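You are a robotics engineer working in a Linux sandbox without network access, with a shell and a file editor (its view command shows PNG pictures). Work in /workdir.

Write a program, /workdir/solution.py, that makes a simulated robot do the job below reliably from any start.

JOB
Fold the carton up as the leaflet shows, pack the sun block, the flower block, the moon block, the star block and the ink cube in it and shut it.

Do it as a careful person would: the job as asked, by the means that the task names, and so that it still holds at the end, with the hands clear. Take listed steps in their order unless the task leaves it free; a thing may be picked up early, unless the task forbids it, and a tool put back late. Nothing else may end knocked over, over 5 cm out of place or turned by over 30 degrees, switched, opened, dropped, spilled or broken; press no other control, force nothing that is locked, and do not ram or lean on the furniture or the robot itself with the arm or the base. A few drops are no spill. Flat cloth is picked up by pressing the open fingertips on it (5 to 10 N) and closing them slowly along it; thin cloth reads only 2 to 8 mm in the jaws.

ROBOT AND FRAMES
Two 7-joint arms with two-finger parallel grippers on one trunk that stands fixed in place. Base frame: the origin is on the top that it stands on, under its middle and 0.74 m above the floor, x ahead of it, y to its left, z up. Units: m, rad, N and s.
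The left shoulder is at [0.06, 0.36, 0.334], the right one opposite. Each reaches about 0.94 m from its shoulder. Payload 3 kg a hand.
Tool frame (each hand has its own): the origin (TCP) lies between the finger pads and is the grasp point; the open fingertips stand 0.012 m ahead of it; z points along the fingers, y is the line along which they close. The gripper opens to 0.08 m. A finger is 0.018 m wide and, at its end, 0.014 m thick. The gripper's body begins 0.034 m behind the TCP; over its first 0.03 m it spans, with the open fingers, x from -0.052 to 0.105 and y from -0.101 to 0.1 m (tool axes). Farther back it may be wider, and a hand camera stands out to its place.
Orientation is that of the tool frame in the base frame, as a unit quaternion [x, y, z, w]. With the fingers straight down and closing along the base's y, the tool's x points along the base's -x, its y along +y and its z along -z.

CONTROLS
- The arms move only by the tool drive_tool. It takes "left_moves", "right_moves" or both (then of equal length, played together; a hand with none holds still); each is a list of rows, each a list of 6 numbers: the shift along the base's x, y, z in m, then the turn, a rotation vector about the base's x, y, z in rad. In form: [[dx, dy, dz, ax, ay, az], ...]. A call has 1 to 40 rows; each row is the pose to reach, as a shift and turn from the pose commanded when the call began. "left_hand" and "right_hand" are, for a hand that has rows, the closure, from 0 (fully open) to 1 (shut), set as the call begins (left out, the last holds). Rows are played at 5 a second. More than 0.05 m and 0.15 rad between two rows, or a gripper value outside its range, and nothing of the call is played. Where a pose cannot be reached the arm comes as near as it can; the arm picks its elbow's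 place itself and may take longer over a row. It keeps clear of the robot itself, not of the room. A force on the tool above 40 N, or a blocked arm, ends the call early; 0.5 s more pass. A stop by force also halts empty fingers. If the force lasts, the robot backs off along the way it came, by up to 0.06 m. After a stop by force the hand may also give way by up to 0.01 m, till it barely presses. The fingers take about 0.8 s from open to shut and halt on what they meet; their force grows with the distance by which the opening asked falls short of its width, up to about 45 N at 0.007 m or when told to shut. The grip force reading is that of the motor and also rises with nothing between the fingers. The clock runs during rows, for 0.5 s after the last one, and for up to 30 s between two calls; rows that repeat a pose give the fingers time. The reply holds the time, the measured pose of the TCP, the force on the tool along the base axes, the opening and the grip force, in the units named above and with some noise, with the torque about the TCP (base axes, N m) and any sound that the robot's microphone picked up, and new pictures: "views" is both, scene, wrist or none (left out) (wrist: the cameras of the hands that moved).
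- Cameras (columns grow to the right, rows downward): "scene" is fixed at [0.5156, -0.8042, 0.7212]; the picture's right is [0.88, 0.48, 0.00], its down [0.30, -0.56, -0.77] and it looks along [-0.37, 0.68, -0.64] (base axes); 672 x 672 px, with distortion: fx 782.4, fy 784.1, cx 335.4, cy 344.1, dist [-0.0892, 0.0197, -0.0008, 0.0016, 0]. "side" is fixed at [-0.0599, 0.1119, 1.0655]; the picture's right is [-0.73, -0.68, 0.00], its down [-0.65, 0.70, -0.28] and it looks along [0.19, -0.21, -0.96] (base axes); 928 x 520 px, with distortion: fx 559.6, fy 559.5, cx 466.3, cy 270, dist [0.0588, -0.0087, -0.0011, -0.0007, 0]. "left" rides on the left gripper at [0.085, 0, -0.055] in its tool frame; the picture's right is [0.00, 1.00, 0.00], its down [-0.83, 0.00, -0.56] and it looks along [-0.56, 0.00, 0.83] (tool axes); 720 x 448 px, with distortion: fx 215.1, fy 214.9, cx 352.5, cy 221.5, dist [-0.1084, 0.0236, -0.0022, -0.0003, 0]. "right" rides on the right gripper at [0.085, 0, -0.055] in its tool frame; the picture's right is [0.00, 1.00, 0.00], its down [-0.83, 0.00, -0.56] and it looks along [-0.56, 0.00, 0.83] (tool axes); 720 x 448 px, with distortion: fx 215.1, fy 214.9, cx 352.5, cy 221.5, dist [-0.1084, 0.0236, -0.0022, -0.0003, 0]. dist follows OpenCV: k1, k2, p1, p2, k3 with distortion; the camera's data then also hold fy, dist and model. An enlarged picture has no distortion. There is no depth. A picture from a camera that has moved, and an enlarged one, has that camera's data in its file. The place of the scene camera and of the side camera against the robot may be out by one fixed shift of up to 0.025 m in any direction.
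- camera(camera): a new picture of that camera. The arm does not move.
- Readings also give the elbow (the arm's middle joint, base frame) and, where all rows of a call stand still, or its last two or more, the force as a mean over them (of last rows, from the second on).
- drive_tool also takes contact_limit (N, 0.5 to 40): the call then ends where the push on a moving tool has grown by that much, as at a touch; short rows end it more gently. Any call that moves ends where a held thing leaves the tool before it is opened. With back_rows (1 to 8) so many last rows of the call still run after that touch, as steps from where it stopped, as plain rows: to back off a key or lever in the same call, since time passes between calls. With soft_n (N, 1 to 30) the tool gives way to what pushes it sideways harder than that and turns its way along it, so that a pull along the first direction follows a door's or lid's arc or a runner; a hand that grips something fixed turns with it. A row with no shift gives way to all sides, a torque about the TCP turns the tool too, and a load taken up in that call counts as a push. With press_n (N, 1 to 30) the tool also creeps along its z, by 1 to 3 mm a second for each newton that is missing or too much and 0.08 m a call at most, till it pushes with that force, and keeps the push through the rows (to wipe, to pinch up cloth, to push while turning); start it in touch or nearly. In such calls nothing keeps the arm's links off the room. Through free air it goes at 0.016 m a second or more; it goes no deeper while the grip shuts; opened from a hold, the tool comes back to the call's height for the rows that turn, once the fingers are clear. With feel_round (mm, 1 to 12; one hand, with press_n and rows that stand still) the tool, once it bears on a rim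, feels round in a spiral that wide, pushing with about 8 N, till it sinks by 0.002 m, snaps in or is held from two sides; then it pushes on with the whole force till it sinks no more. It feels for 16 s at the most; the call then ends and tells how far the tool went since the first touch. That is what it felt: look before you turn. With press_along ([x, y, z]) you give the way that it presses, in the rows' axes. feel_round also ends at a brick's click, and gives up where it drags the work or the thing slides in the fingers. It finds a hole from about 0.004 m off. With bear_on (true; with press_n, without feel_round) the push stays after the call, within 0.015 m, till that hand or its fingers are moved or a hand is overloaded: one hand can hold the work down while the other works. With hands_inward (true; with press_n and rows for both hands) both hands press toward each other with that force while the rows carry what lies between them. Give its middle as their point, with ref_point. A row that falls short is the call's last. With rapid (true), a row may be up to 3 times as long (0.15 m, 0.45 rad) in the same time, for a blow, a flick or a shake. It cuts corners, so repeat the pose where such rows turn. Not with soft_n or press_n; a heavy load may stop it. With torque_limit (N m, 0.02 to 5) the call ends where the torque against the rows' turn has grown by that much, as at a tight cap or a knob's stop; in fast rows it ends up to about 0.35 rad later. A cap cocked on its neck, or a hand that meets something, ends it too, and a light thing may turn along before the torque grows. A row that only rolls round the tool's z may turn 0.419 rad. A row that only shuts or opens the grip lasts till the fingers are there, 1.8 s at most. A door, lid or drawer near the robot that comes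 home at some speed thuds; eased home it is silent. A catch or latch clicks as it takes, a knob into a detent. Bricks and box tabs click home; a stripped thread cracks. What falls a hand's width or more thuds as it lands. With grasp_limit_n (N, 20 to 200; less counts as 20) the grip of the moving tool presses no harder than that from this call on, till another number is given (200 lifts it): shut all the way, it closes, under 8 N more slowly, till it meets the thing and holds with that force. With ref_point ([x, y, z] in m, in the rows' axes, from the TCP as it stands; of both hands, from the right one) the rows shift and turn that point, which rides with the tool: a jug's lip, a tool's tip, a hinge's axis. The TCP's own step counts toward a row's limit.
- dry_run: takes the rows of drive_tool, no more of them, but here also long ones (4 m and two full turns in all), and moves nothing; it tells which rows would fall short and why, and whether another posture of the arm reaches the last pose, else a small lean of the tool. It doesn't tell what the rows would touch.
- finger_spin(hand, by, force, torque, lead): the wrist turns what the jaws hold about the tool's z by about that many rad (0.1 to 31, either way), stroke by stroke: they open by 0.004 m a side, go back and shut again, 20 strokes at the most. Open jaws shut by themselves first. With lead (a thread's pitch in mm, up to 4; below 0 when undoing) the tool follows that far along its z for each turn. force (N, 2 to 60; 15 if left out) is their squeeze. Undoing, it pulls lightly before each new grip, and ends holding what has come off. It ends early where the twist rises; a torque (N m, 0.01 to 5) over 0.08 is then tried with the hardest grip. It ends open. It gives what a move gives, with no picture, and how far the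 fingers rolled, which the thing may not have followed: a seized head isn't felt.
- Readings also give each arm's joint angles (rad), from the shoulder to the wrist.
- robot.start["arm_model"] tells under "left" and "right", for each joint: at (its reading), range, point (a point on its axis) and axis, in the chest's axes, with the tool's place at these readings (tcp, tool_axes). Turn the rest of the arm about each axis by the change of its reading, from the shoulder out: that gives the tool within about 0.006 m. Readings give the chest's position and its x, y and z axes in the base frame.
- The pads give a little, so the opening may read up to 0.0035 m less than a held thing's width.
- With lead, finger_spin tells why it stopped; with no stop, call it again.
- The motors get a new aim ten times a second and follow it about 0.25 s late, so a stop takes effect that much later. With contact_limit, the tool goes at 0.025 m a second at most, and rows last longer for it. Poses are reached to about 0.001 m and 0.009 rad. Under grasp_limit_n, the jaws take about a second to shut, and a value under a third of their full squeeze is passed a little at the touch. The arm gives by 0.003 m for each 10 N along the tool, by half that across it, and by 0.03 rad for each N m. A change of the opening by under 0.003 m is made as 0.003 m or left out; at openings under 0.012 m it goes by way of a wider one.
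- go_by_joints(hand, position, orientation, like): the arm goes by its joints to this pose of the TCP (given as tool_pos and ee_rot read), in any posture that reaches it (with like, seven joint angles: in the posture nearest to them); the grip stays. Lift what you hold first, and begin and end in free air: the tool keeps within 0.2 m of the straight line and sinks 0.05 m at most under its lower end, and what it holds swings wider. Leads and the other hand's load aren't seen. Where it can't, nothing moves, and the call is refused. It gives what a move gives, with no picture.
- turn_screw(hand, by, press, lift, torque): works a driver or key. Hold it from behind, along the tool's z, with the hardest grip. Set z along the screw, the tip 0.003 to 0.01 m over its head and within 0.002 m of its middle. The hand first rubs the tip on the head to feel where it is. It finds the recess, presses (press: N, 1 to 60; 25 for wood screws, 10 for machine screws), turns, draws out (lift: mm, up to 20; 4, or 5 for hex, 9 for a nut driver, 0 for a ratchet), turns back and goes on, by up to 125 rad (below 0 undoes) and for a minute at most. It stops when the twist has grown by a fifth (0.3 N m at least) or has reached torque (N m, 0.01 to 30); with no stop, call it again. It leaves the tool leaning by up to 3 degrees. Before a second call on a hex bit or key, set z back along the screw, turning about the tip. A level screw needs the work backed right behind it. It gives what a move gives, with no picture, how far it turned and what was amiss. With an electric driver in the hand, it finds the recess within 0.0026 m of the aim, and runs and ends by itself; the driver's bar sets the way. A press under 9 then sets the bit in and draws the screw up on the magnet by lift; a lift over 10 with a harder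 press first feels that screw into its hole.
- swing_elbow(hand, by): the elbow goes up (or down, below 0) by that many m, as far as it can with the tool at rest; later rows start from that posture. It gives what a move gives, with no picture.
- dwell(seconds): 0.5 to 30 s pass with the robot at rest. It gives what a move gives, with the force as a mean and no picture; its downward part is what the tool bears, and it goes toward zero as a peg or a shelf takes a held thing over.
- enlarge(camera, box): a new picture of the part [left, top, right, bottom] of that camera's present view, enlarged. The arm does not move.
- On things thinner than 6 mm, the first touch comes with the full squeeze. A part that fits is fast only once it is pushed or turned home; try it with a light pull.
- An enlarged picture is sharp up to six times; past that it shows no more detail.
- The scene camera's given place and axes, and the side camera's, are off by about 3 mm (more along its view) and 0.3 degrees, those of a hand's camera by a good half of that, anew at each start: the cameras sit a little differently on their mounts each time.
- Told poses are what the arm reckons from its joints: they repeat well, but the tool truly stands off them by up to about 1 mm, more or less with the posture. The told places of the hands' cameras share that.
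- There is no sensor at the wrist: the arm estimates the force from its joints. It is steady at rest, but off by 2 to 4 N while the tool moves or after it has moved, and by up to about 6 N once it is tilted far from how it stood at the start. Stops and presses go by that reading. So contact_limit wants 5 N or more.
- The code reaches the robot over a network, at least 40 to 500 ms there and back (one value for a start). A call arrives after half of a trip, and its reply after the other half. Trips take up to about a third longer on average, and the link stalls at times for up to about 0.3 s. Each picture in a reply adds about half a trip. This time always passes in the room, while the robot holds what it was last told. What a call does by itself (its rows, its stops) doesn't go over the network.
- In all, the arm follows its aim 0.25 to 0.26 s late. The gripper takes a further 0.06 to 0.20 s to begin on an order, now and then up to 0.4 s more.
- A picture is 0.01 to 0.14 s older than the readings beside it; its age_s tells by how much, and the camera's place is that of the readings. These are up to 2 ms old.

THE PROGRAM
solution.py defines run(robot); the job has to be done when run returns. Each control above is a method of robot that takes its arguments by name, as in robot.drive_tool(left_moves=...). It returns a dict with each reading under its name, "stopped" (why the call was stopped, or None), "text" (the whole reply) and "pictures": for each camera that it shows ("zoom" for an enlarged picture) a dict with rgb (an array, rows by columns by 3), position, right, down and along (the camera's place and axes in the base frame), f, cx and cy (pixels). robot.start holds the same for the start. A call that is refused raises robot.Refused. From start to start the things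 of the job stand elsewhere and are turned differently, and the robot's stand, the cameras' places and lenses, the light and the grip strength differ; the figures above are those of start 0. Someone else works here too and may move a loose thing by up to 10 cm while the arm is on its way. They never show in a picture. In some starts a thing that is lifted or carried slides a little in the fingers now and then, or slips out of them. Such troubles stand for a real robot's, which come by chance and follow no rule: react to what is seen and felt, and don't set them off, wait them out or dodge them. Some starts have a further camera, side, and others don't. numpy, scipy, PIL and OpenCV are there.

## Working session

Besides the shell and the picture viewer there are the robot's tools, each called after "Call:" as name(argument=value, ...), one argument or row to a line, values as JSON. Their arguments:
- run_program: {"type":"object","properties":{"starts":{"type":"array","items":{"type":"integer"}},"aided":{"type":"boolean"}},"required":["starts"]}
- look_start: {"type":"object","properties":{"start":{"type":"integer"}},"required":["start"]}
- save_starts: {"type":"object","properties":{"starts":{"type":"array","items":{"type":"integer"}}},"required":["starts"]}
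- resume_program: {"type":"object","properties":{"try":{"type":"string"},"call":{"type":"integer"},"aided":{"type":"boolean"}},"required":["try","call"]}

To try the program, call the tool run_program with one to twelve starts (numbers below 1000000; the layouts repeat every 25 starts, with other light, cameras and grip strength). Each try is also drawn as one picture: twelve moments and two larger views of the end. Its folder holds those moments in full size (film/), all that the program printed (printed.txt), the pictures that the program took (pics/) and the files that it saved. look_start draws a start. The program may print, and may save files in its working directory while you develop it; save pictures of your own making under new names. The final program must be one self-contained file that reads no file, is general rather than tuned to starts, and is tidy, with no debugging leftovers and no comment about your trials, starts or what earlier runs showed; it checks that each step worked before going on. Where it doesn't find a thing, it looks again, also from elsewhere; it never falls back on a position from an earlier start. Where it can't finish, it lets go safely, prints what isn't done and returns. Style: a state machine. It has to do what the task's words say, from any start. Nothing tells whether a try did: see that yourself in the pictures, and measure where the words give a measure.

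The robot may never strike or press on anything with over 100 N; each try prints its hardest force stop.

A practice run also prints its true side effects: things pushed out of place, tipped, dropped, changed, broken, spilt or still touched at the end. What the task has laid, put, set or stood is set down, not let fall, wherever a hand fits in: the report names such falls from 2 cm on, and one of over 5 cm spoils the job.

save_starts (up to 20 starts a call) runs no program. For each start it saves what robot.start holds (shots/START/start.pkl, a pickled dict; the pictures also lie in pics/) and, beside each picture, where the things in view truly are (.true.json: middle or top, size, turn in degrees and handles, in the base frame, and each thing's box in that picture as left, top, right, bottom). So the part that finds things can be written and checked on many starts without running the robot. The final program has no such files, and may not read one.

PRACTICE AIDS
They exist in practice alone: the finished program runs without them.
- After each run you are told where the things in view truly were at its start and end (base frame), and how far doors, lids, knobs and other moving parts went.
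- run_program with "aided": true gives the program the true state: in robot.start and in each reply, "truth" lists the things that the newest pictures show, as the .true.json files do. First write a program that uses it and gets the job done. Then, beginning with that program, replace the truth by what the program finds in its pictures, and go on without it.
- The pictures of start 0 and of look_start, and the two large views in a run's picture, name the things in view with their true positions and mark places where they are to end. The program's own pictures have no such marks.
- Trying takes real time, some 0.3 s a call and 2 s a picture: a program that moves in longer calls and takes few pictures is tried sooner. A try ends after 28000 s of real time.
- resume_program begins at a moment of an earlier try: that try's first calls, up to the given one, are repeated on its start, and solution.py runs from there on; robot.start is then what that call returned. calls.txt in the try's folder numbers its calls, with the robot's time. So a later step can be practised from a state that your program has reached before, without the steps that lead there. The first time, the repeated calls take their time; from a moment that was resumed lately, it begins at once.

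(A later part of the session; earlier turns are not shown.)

View /workdir/v/m.png

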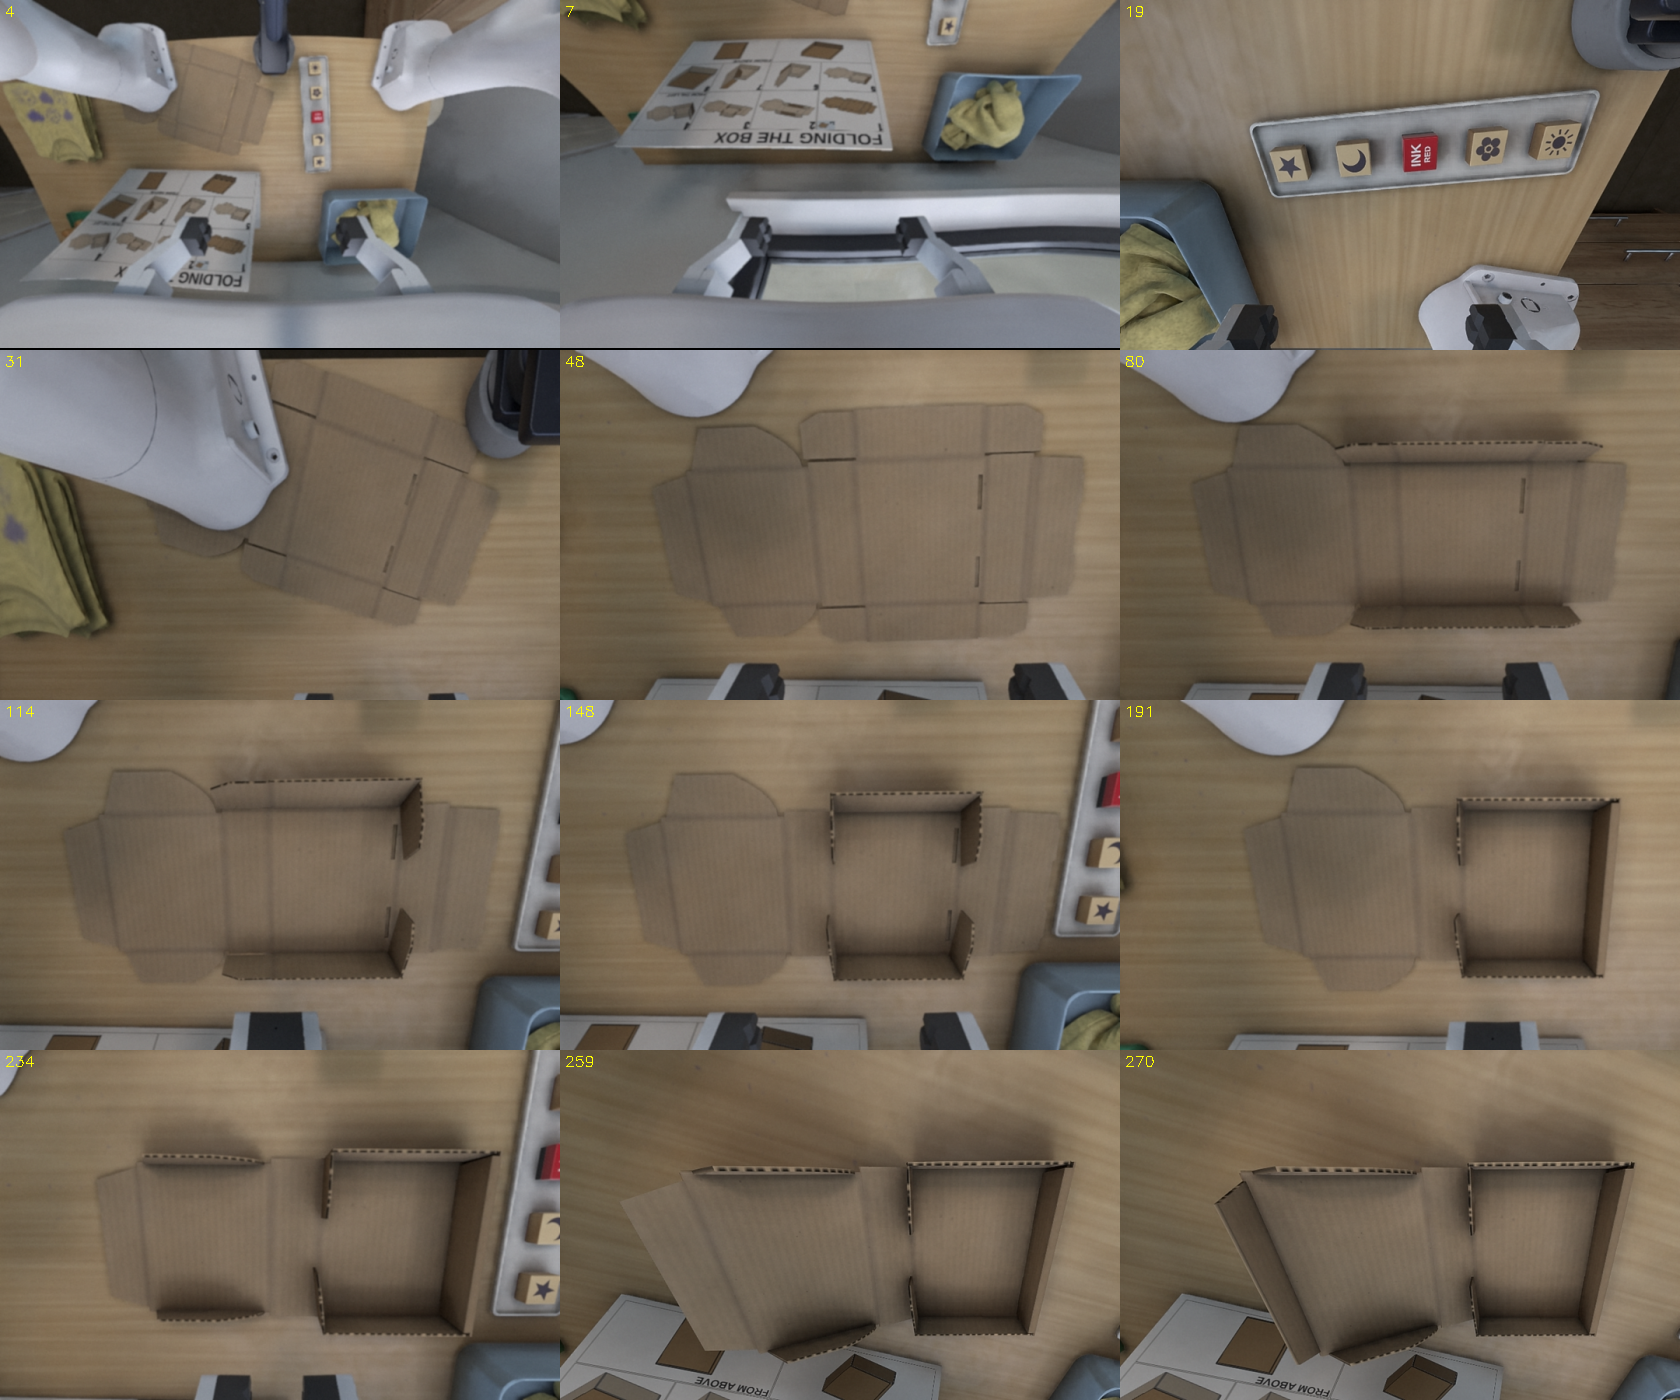

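```bash
cd /workdir && ls && ls src dev && wc -l src/* && cat mk && cat src/a_base.py src/b_view.py src/c_model.py src/c2_eyes.py
```

```text
__pycache__
chk.py
dev
fk
lg
lw
mk
mont.py
mz.py
parts.py
pics
r1.py
rect.py
runs
shots
solution.py
src
start0
sub.py
tape.py
tm.py
top.py
truths.py
v
dev:
aik.py
box.py
e1.py
e10.py
e11.py
e12.py
e13.py
e14.py
e15.py
e16.py
e17.py
e18.py
e19.py
e2.py
e20.py
e21.py
e22.py
e23.py
e24.py
e3.py
e4.py
e5.py
e6.py
e7.py
e8.py
e9.py
fake.py
fake2.py
kin.py
lib0.py
p1.py
plan.py
plan2.py
replay.py
rob.py
s1.py
s2.py
s3.py
s4.py
s5.py
s6.py
sim.py
st.py
t.py
t1.py
t10.py
t11.py
t12.py
t13.py
t2.py
t3.py
t4.py
t5.py
t6.py
t7.py
t8.py
t9.py

src:
a_base.py
b_view.py
c2_eyes.py
c_model.py
d_steps.py
e_job.py
z_dev.py
  258 src/a_base.py
   33 src/b_view.py
   77 src/c2_eyes.py
   23 src/c_model.py
  394 src/d_steps.py
  153 src/e_job.py
   75 src/z_dev.py
 1013 total
#!/bin/bash
# mk [run call] : practice build
cd /workdir
if [ -n "$1" ]; then R="('$(ls -d /workdir/runs/$1*)/tape.pkl',$2)"; else R=None; fi
(cat src/a_base.py src/b_view.py src/c_model.py src/c2_eyes.py src/d_steps.py src/e_job.py; echo "_RESUME=$R"; cat src/z_dev.py) > solution.py
python3 -m py_compile solution.py && echo ok $R
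"""Folds a mailer carton, packs five blocks in it and shuts it.

Lengths are in mm and angles in degrees. All work is planned with the lid lying
toward the right arm; where it lies the other way, the whole scene is mirrored.

Carton axes: the origin is the middle of the base, v runs toward the lid and u
along the hinges of the front and the back. "Near" is the side wall at +u, which
faces the robot, and "far" is the one at -u.
"""
from collections import Counter, namedtuple

import cv2
import numpy as np
from scipy.spatial.transform import Rotation

UP = np.array([0.0, 0.0, 1.0])
HANDS = ("left", "right")
ARM_BASE = {"left": np.array([60.0, 360.0]), "right": np.array([60.0, -360.0])}
TIP = 13.1          # the fingertips stand this far ahead of the TCP
FINGER = 9.5        # half the width of a finger
FINGER_END = 14.0   # thickness of a finger at its end
FULLY_OPEN = 80.0

# Joint angles from which a move keeps clear of the other arm, the mast and the joints' limits.
POSTURES = {
    "squeeze near": [1.0, 0.2, 0.4, 2.4, -0.15, 0.6, 1.55],
    "squeeze far": [0.0, -0.1, 0.6, 2.7, 0.1, 0.5, 0.5],
    "hold lid": [0.2, -0.35, 0.6, 3.0, 0.45, 0.5, -1.2],
    "hold front": [0.3, -0.3, 0.6, 3.0, 0.4, 0.5, -1.35],
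    "near front ear": [1.8, -0.25, -0.5, 2.9, -0.35, 0.7, 1.35],
    "near back ear": [0.55, -0.4, 0.8, 2.9, 0.1, 0.9, 1.2],
    "hold wall": [0.8, 0.0, 0.0, 2.7, 1.1, 0.4, -2.0],
    "raise front": [1.2, -0.1, -0.4, 2.9, 0.6, 0.2, -1.3],
    "roll front": [1.5, 0.0, -0.4, 2.9, 0.2, 0.2, 0.9],
    "rock": [0.2, 0.5, 0.9, 2.2, -0.7, 1.3, -0.2],
    "flap": [1.0, -0.6, -0.7, 2.9, -0.6, 0.8, 0.5],
    "pick": [0.3, 0.35, 1.1, 2.2, -0.45, 0.85, 0.05],
    "lid": [-0.3, -0.5, 1.0, 2.8, 0.6, 0.7, -1.6],
    "stop": [0.3, -0.1, 0.5, 2.7, 0.4, 0.4, -0.9],
    "tuck": [0.6, 0.1, 0.4, 2.9, 0.3, 0.0, -0.6],
}

Pose = namedtuple("Pose", "position axes")


class Trouble(Exception):
    """A step cannot go on as planned."""


# ---------------------------------------------------------------- geometry

def sin(degrees):
    return np.sin(np.radians(degrees))


def cos(degrees):
    return np.cos(np.radians(degrees))


def bearing(vector):
    return np.degrees(np.arctan2(vector[1], vector[0]))


def wrapped(degrees, period=360):
    return (degrees + period / 2) % period - period / 2


def turn(axis, degrees):
    axis = np.asarray(axis, float)
    return Rotation.from_rotvec(axis / np.linalg.norm(axis) * np.radians(degrees)).as_matrix()


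def down(azimuth, lean=0.0, toward=None):
    """Tool axes with the fingers down and the camera toward an azimuth; the wrist may lean toward another."""
    toward = azimuth if toward is None else toward
    upright = turn(UP, azimuth) @ np.diag([1.0, -1.0, -1.0])
    return turn([-sin(toward), cos(toward), 0], lean) @ upright


def upright(x, y, z, azimuth):
    return Pose(np.array([x, y, z], float), down(azimuth))


def raised(pose, by):
    return Pose(pose.position + by * UP, pose.axes)


class Place(namedtuple("Place", "x y yaw")):
    """Where a thing lies on the table, and with that its own axes u, v, z."""

    @property
    def axes(self):
        return turn(UP, self.yaw)

    def point(self, local):
        return np.asarray(local, float) @ self.axes.T + [self.x, self.y, 0.0]

    def local(self, point):
        return (np.asarray(point, float) - [self.x, self.y, 0.0]) @ self.axes

    def tool(self, local, azimuth, lean=0.0, toward=None, touch=(0.0, 0.0)):
        """The pose that brings the point `touch` (tool x, y) of the fingertips to a point of the thing."""
        axes = down(self.yaw + azimuth, lean, None if toward is None else self.yaw + toward)
        return Pose(self.point(local) - axes @ [*touch, TIP], axes)

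    def near(self, other, distance, angle):
        return np.hypot(self.x - other.x, self.y - other.y) < distance and abs(wrapped(self.yaw - other.yaw)) < angle


# ---------------------------------------------------------------- the robot

class Arms:
    """The robot in mm and degrees, seen in a mirror if `mirrored` is set."""

    REST = {"left": upright(380, 300, 330, 170), "right": upright(350, -480, 330, 170)}
    CLEAR = 140.0   # above this height a hand may swing by its joints

    def __init__(self, robot):
        self.robot = robot
        self.reply = robot.start
        self.mirrored = False
        self.aim = {hand: self.pose(hand) for hand in HANDS}

    def mirror(self):
        self.mirrored = not self.mirrored
        self.aim = {hand: self.pose(hand) for hand in HANDS}

    def _real(self, hand):
        return HANDS[1 - HANDS.index(hand)] if self.mirrored else hand

    @property
    def _flip(self):
        return np.diag([1.0, -1.0 if self.mirrored else 1.0, 1.0])

    def pose(self, hand):
        name, flip = self._real(hand), self._flip
        axes = Rotation.from_quat(self.reply[name + "_ee_rot"]).as_matrix()
        return Pose(flip @ self.reply[name + "_tool_pos"] * 1000, flip @ axes @ flip)

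    def opening(self, hand):
        return self.reply[self._real(hand) + "_opening"] * 1000

    def force(self, hand):
        return self._flip @ self.reply[self._real(hand) + "_wrist_force"]

    def go(self, left=None, right=None, step=30.0, hold=0, opening=None, swivel=7.5, **options):
        """Moves one hand or both in straight lines through a pose or a list of poses.

        A row is `step` long and turns by `swivel` at the most, and `hold` rows stand still at the end.
        Returns False if a contact_limit ended the move.
        """
        ways = {hand: way if isinstance(way, list) else [way]
                for hand, way in zip(HANDS, (left, right)) if way is not None}
        rows = self._rows(ways, step, swivel)
        rows += rows[-1:] * hold
        flip = self._flip
        while rows:
            batch, rows = rows[:40], rows[40:]
            call = dict(options)
            for hand in ways:
                start = self.aim[hand]
                call[self._real(hand) + "_moves"] = [
                    [*(flip @ (row[hand].position - start.position) / 1000).tolist(),
                     *Rotation.from_matrix(flip @ row[hand].axes @ start.axes.T @ flip).as_rotvec().tolist()]
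                    for row in batch]
                if opening and hand in opening:
                    call[self._real(hand) + "_hand"] = 1 - float(opening[hand]) / FULLY_OPEN
            self.reply = self.robot.drive_tool(**call)
            stopped, short = self.reply["stopped"], "out of reach" in self.reply["text"]
            self.aim.update({hand: self.pose(hand) for hand in ways} if stopped or short else batch[-1])
            if short:
                raise Trouble("a pose was out of reach")
            if stopped and "left the tool" in stopped:
                return self.go(**{hand: way[-1] for hand, way in ways.items()}, step=step, hold=hold)
            if stopped and "contact_limit" in options:
                return False
            if stopped:
                raise Trouble(stopped)
        return True

    def _rows(self, ways, step, swivel):
        rows, last = [], {hand: self.aim[hand] for hand in ways}
        for index in range(max(map(len, ways.values()))):
            goal = {hand: way[min(index, len(way) - 1)] for hand, way in ways.items()}
            shift = {hand: goal[hand].position - last[hand].position for hand in ways}
            twist = {hand: Rotation.from_matrix(goal[hand].axes @ last[hand].axes.T).as_rotvec() for hand in ways}
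            count = max(1, *(np.linalg.norm(shift[hand]) / step for hand in ways),
                        *(np.degrees(np.linalg.norm(twist[hand])) / swivel for hand in ways))
            for share in np.linspace(0, 1, int(np.ceil(count - 1e-6)) + 1)[1:]:
                rows.append({hand: Pose(last[hand].position + share * shift[hand],
                                        Rotation.from_rotvec(share * twist[hand]).as_matrix() @ last[hand].axes)
                             for hand in ways})
            last = goal
        return rows

    def move(self, hand, way, opening=None, **options):
        return self.go(**{hand: way}, opening=None if opening is None else {hand: opening}, **options)

    def jaws(self, hand, opening):
        """Sets the fingers, waits for them and returns the opening that they reached."""
        self.move(hand, self.aim[hand], opening, hold=4)
        return self.opening(hand)

    def swing(self, hand, pose, posture=None):
        """Goes to a pose in free air by the joints, with the elbow straight up unless a posture is named."""
        side = 1 if hand == "right" else -1
        heading = bearing(pose.position[:2] - ARM_BASE[hand])
        roll = wrapped(side * (heading - bearing(pose.axes[:, 0]) + 180) + 45) - 45
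        like = POSTURES[posture] if posture else np.radians([side * heading, 0, 0, 145, 0, 40, roll]).tolist()
        flip = self._flip
        self.reply = self.robot.go_by_joints(
            hand=self._real(hand), position=(flip @ pose.position / 1000).tolist(),
            orientation=Rotation.from_matrix(flip @ pose.axes @ flip).as_quat().tolist(), like=like)
        if self.reply["stopped"]:
            self.aim[hand] = self.pose(hand)
            raise Trouble(self.reply["stopped"])
        self.aim[hand] = pose

    def rise(self, hand, height=CLEAR):
        lack = height - self.aim[hand].position[2]
        if lack > 5:
            self.move(hand, raised(self.aim[hand], lack), step=40)

    def arrive(self, hand, pose, opening=None, posture=None):
        """Comes down to a pose from above."""
        self.rise(hand)
        self.swing(hand, raised(pose, max(0.0, self.CLEAR - pose.position[2])), posture)
        self.move(hand, pose, opening, hold=2)

    def rest(self, *hands):
        for hand in hands:
            if np.linalg.norm(self.aim[hand].position - self.REST[hand].position) > 5:
                self.rise(hand)
                self.swing(hand, self.REST[hand])

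    def park_left(self):
        """Swings the left arm far aside, which leaves the whole table to the right one."""
        self.rest("left")
        self.swing("left", upright(20, 680, 360, 270))

    def wait(self, seconds):
        self.reply = self.robot.dwell(seconds=seconds)

    def picture(self, hand, points=None):
        """A picture of a hand's camera, enlarged on some points if they are given."""
        name = self._real(hand)
        if points is None:
            return View(self.robot.camera(camera=name)["pictures"][name], self._flip)
        whole = View(self.robot.start["pictures"][name], self._flip, self.pose(hand))
        height, width = whole.rgb.shape[:2]
        pixels = np.clip(whole.project(points), 0, [width, height])
        low, high = pixels.min(0), pixels.max(0)
        half = np.array([width, height]) / 2 * max(0.2, *((high - low) / [width, height]))
        middle = np.clip((low + high) / 2, half, [width, height] - half)
        box = np.r_[middle - half, middle + half].round().astype(int).tolist()
        return View(self.robot.enlarge(camera=name, box=box)["pictures"]["zoom"], self._flip)


# ---------------------------------------------------------------- pictures

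class View:
    """A picture and the camera that took it."""

    MOUNT = np.array([[85.0, 0.0, -55.0], [0.0, 1.0, 0.0], [-0.828, 0.0, -0.561], [-0.561, 0.0, 0.828]])

    def __init__(self, picture, flip, pose=None):
        """With a tool pose, the camera is taken to ride on a hand at that pose."""
        self.rgb = picture["rgb"]
        self.focal = np.array([picture["f"], picture.get("fy", picture["f"])])
        self.centre = np.array([picture["cx"], picture["cy"]])
        self.distortion = picture.get("dist", np.zeros(5))
        if pose is None:
            self.position = flip @ picture["position"] * 1000
            self.axes = flip @ np.array([picture[key] for key in ("right", "down", "along")]).T
        else:
            self.position = pose.position + pose.axes @ self.MOUNT[0]
            self.axes = pose.axes @ flip @ self.MOUNT[1:].T

    def project(self, points):
        """Pixels of points; those behind the camera or far to its side land outside the picture."""
        seen = (np.asarray(points, float) - self.position) @ self.axes
        depth = np.maximum(seen[..., 2], 0.35 * np.hypot(seen[..., 0], seen[..., 1]) + 1e-6)
        x, y = seen[..., 0] / depth, seen[..., 1] / depth
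        k1, k2, p1, p2, k3 = self.distortion
        r2 = x * x + y * y
        gain = 1 + r2 * (k1 + r2 * (k2 + r2 * k3))
        bent = np.stack([x * gain + 2 * p1 * x * y + p2 * (r2 + 2 * x * x),
                         y * gain + 2 * p2 * x * y + p1 * (r2 + 2 * y * y)], -1)
        return bent * self.focal + self.centre


# ---------------------------------------------------------------- the things

CARD = 3.0
SIDE_HINGE, FRONT_HINGE, BACK_HINGE, WING_HINGE = 81.8, 72.4, 71.5, 78.0
WALL, FRONT_LENGTH, LID, WING = 48.5, 103.6, 133.5, 40.0
NEAR, FAR = 1, -1
SIDE_NAME = {NEAR: "near side", FAR: "far side"}
TRAY = (310.0, 75.0, 10.0)
LEAFLET_WIDTH, LEAFLET_SLOPE, LEAFLET_LEAN = 420.0, 306.0, 30.0
SHUT_FINGERS = np.array([[x * width, y * depth, TIP - height] for x in (1, -1) for y in (1, -1) for height, width, depth in
                         ((0.5, 9.3, 13), (16, 9.5, 14), (21, 10, 18), (26, 10.3, 22), (31, 10.7, 25.5))])


class Carton:
    def __init__(self):
        self.place = None
        self.angle = Counter()

    def flap_crease(self):
        back, lid = self.angle["back wall"], self.angle["back wall"] + self.angle["lid"]
        return np.array([0, BACK_HINGE + WALL * cos(back) + LID * cos(lid), 1.5 + WALL * sin(back) + LID * sin(lid)])


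def block_of(place, u, v, z):
    """The corners of a cuboid of a thing, given by the ranges of its three axes."""
    return place.point([[a, b, c] for a in u for b in v for c in z])


class Eyes:
    """Brings a camera over a thing and finds it."""

    def __init__(self, arms, carton):
        self.arms = arms
        self.carton = carton

    def survey(self):
        arms = self.arms
        arms.go(**{hand: [Pose(np.array([x, pose.position[1], 400]), pose.axes) for x in (pose.position[0], 470)]
                   for hand, pose in arms.aim.items()})
        arms.swing("right", upright(350, -480, 400, 170))
        arms.swing("left", Pose(np.array([250.0, 0, 400]), down(180, 20, 0)))
        view = arms.picture("left")
        self.carton.place = _truth_carton(self)
        if cos(self.carton.place.yaw) > 0:
            arms.swing("left", upright(350, 480, 400, 170))
            arms.mirror()
            self.carton.place = _truth_carton(self)
        self.tray_seen = _truth(self, "order tray")

    def leaflet(self):
        arms = self.arms
        arms.rest("right")
        arms.swing("left", upright(440, -130, 420, 180))
        view = arms.picture("left")
        return _truth(self, "box folding leaflet")

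    def tray(self):
        arms = self.arms
        arms.rest("left")
        arms.rise("right")
        arms.swing("right", upright(200, 130, 200, 270))
        view = arms.picture("right", block_of(Place(180, 160, 0), (-210, 210), (-110, 110), (0, 25)))
        return _truth(self, "order tray"), _truth_blocks(self)

    def look(self, hinges, hand="left"):
        arms, place = self.arms, self.carton.place
        span = (-180, 300) if self.carton.angle["front wall"] < 45 and "front wall" not in hinges else (-80, 300)
        if "lid" in hinges:
            span = (-80, 80)
        middle = place.point((0, np.mean(span), 0))
        if hand == "left":
            arms.rest("right")
            arms.rise("left")
            arms.swing("left", Pose(np.array([np.clip(middle[0] + 25, 240, 330), max(middle[1], -150), 260]), down(180, 20, 0)))
        else:
            arms.rise("right")
            arms.swing("right", place.tool((-15, 50, 260), 0))
        view = arms.picture(hand, block_of(place, (-150, 150), span, (0, 50)))
        self.carton.place = _truth_carton(self)

    def packed(self):
        arms, place = self.arms, self.carton.place
        arms.go(right=place.tool((0, 45, 170), 90))
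        view = arms.picture("right", block_of(place, (-110, 110), (-100, 100), (0, 50)))
        self.carton.place = place = _truth_carton(self)
        return [block for block in _truth_blocks(self) if np.abs(place.local([block.x, block.y, 0])).max() < 80]

    def next_block(self):
        arms, place = self.arms, self.carton.place
        arms.swing("right", upright(200, 170, 200, 270), "pick")
        view = arms.picture("right", block_of(Place(190, 200, 0), (-210, 210), (-110, 110), (0, 25)))
        block = min((block for block in _truth_blocks(self) if np.abs(place.local([block.x, block.y, 0])).max() > 80),
                    key=lambda block: block.x)
        azimuth = 270 if block.x < 210 else 180
        block = block._replace(yaw=azimuth + wrapped(block.yaw - azimuth, 90))
        arms.go(right=block.tool((0, 0, 70), 0, 12), opening={"right": 48})
        view = arms.picture("right", block_of(block, (-50, 50), (-50, 50), (0, 25)))
        return block
```

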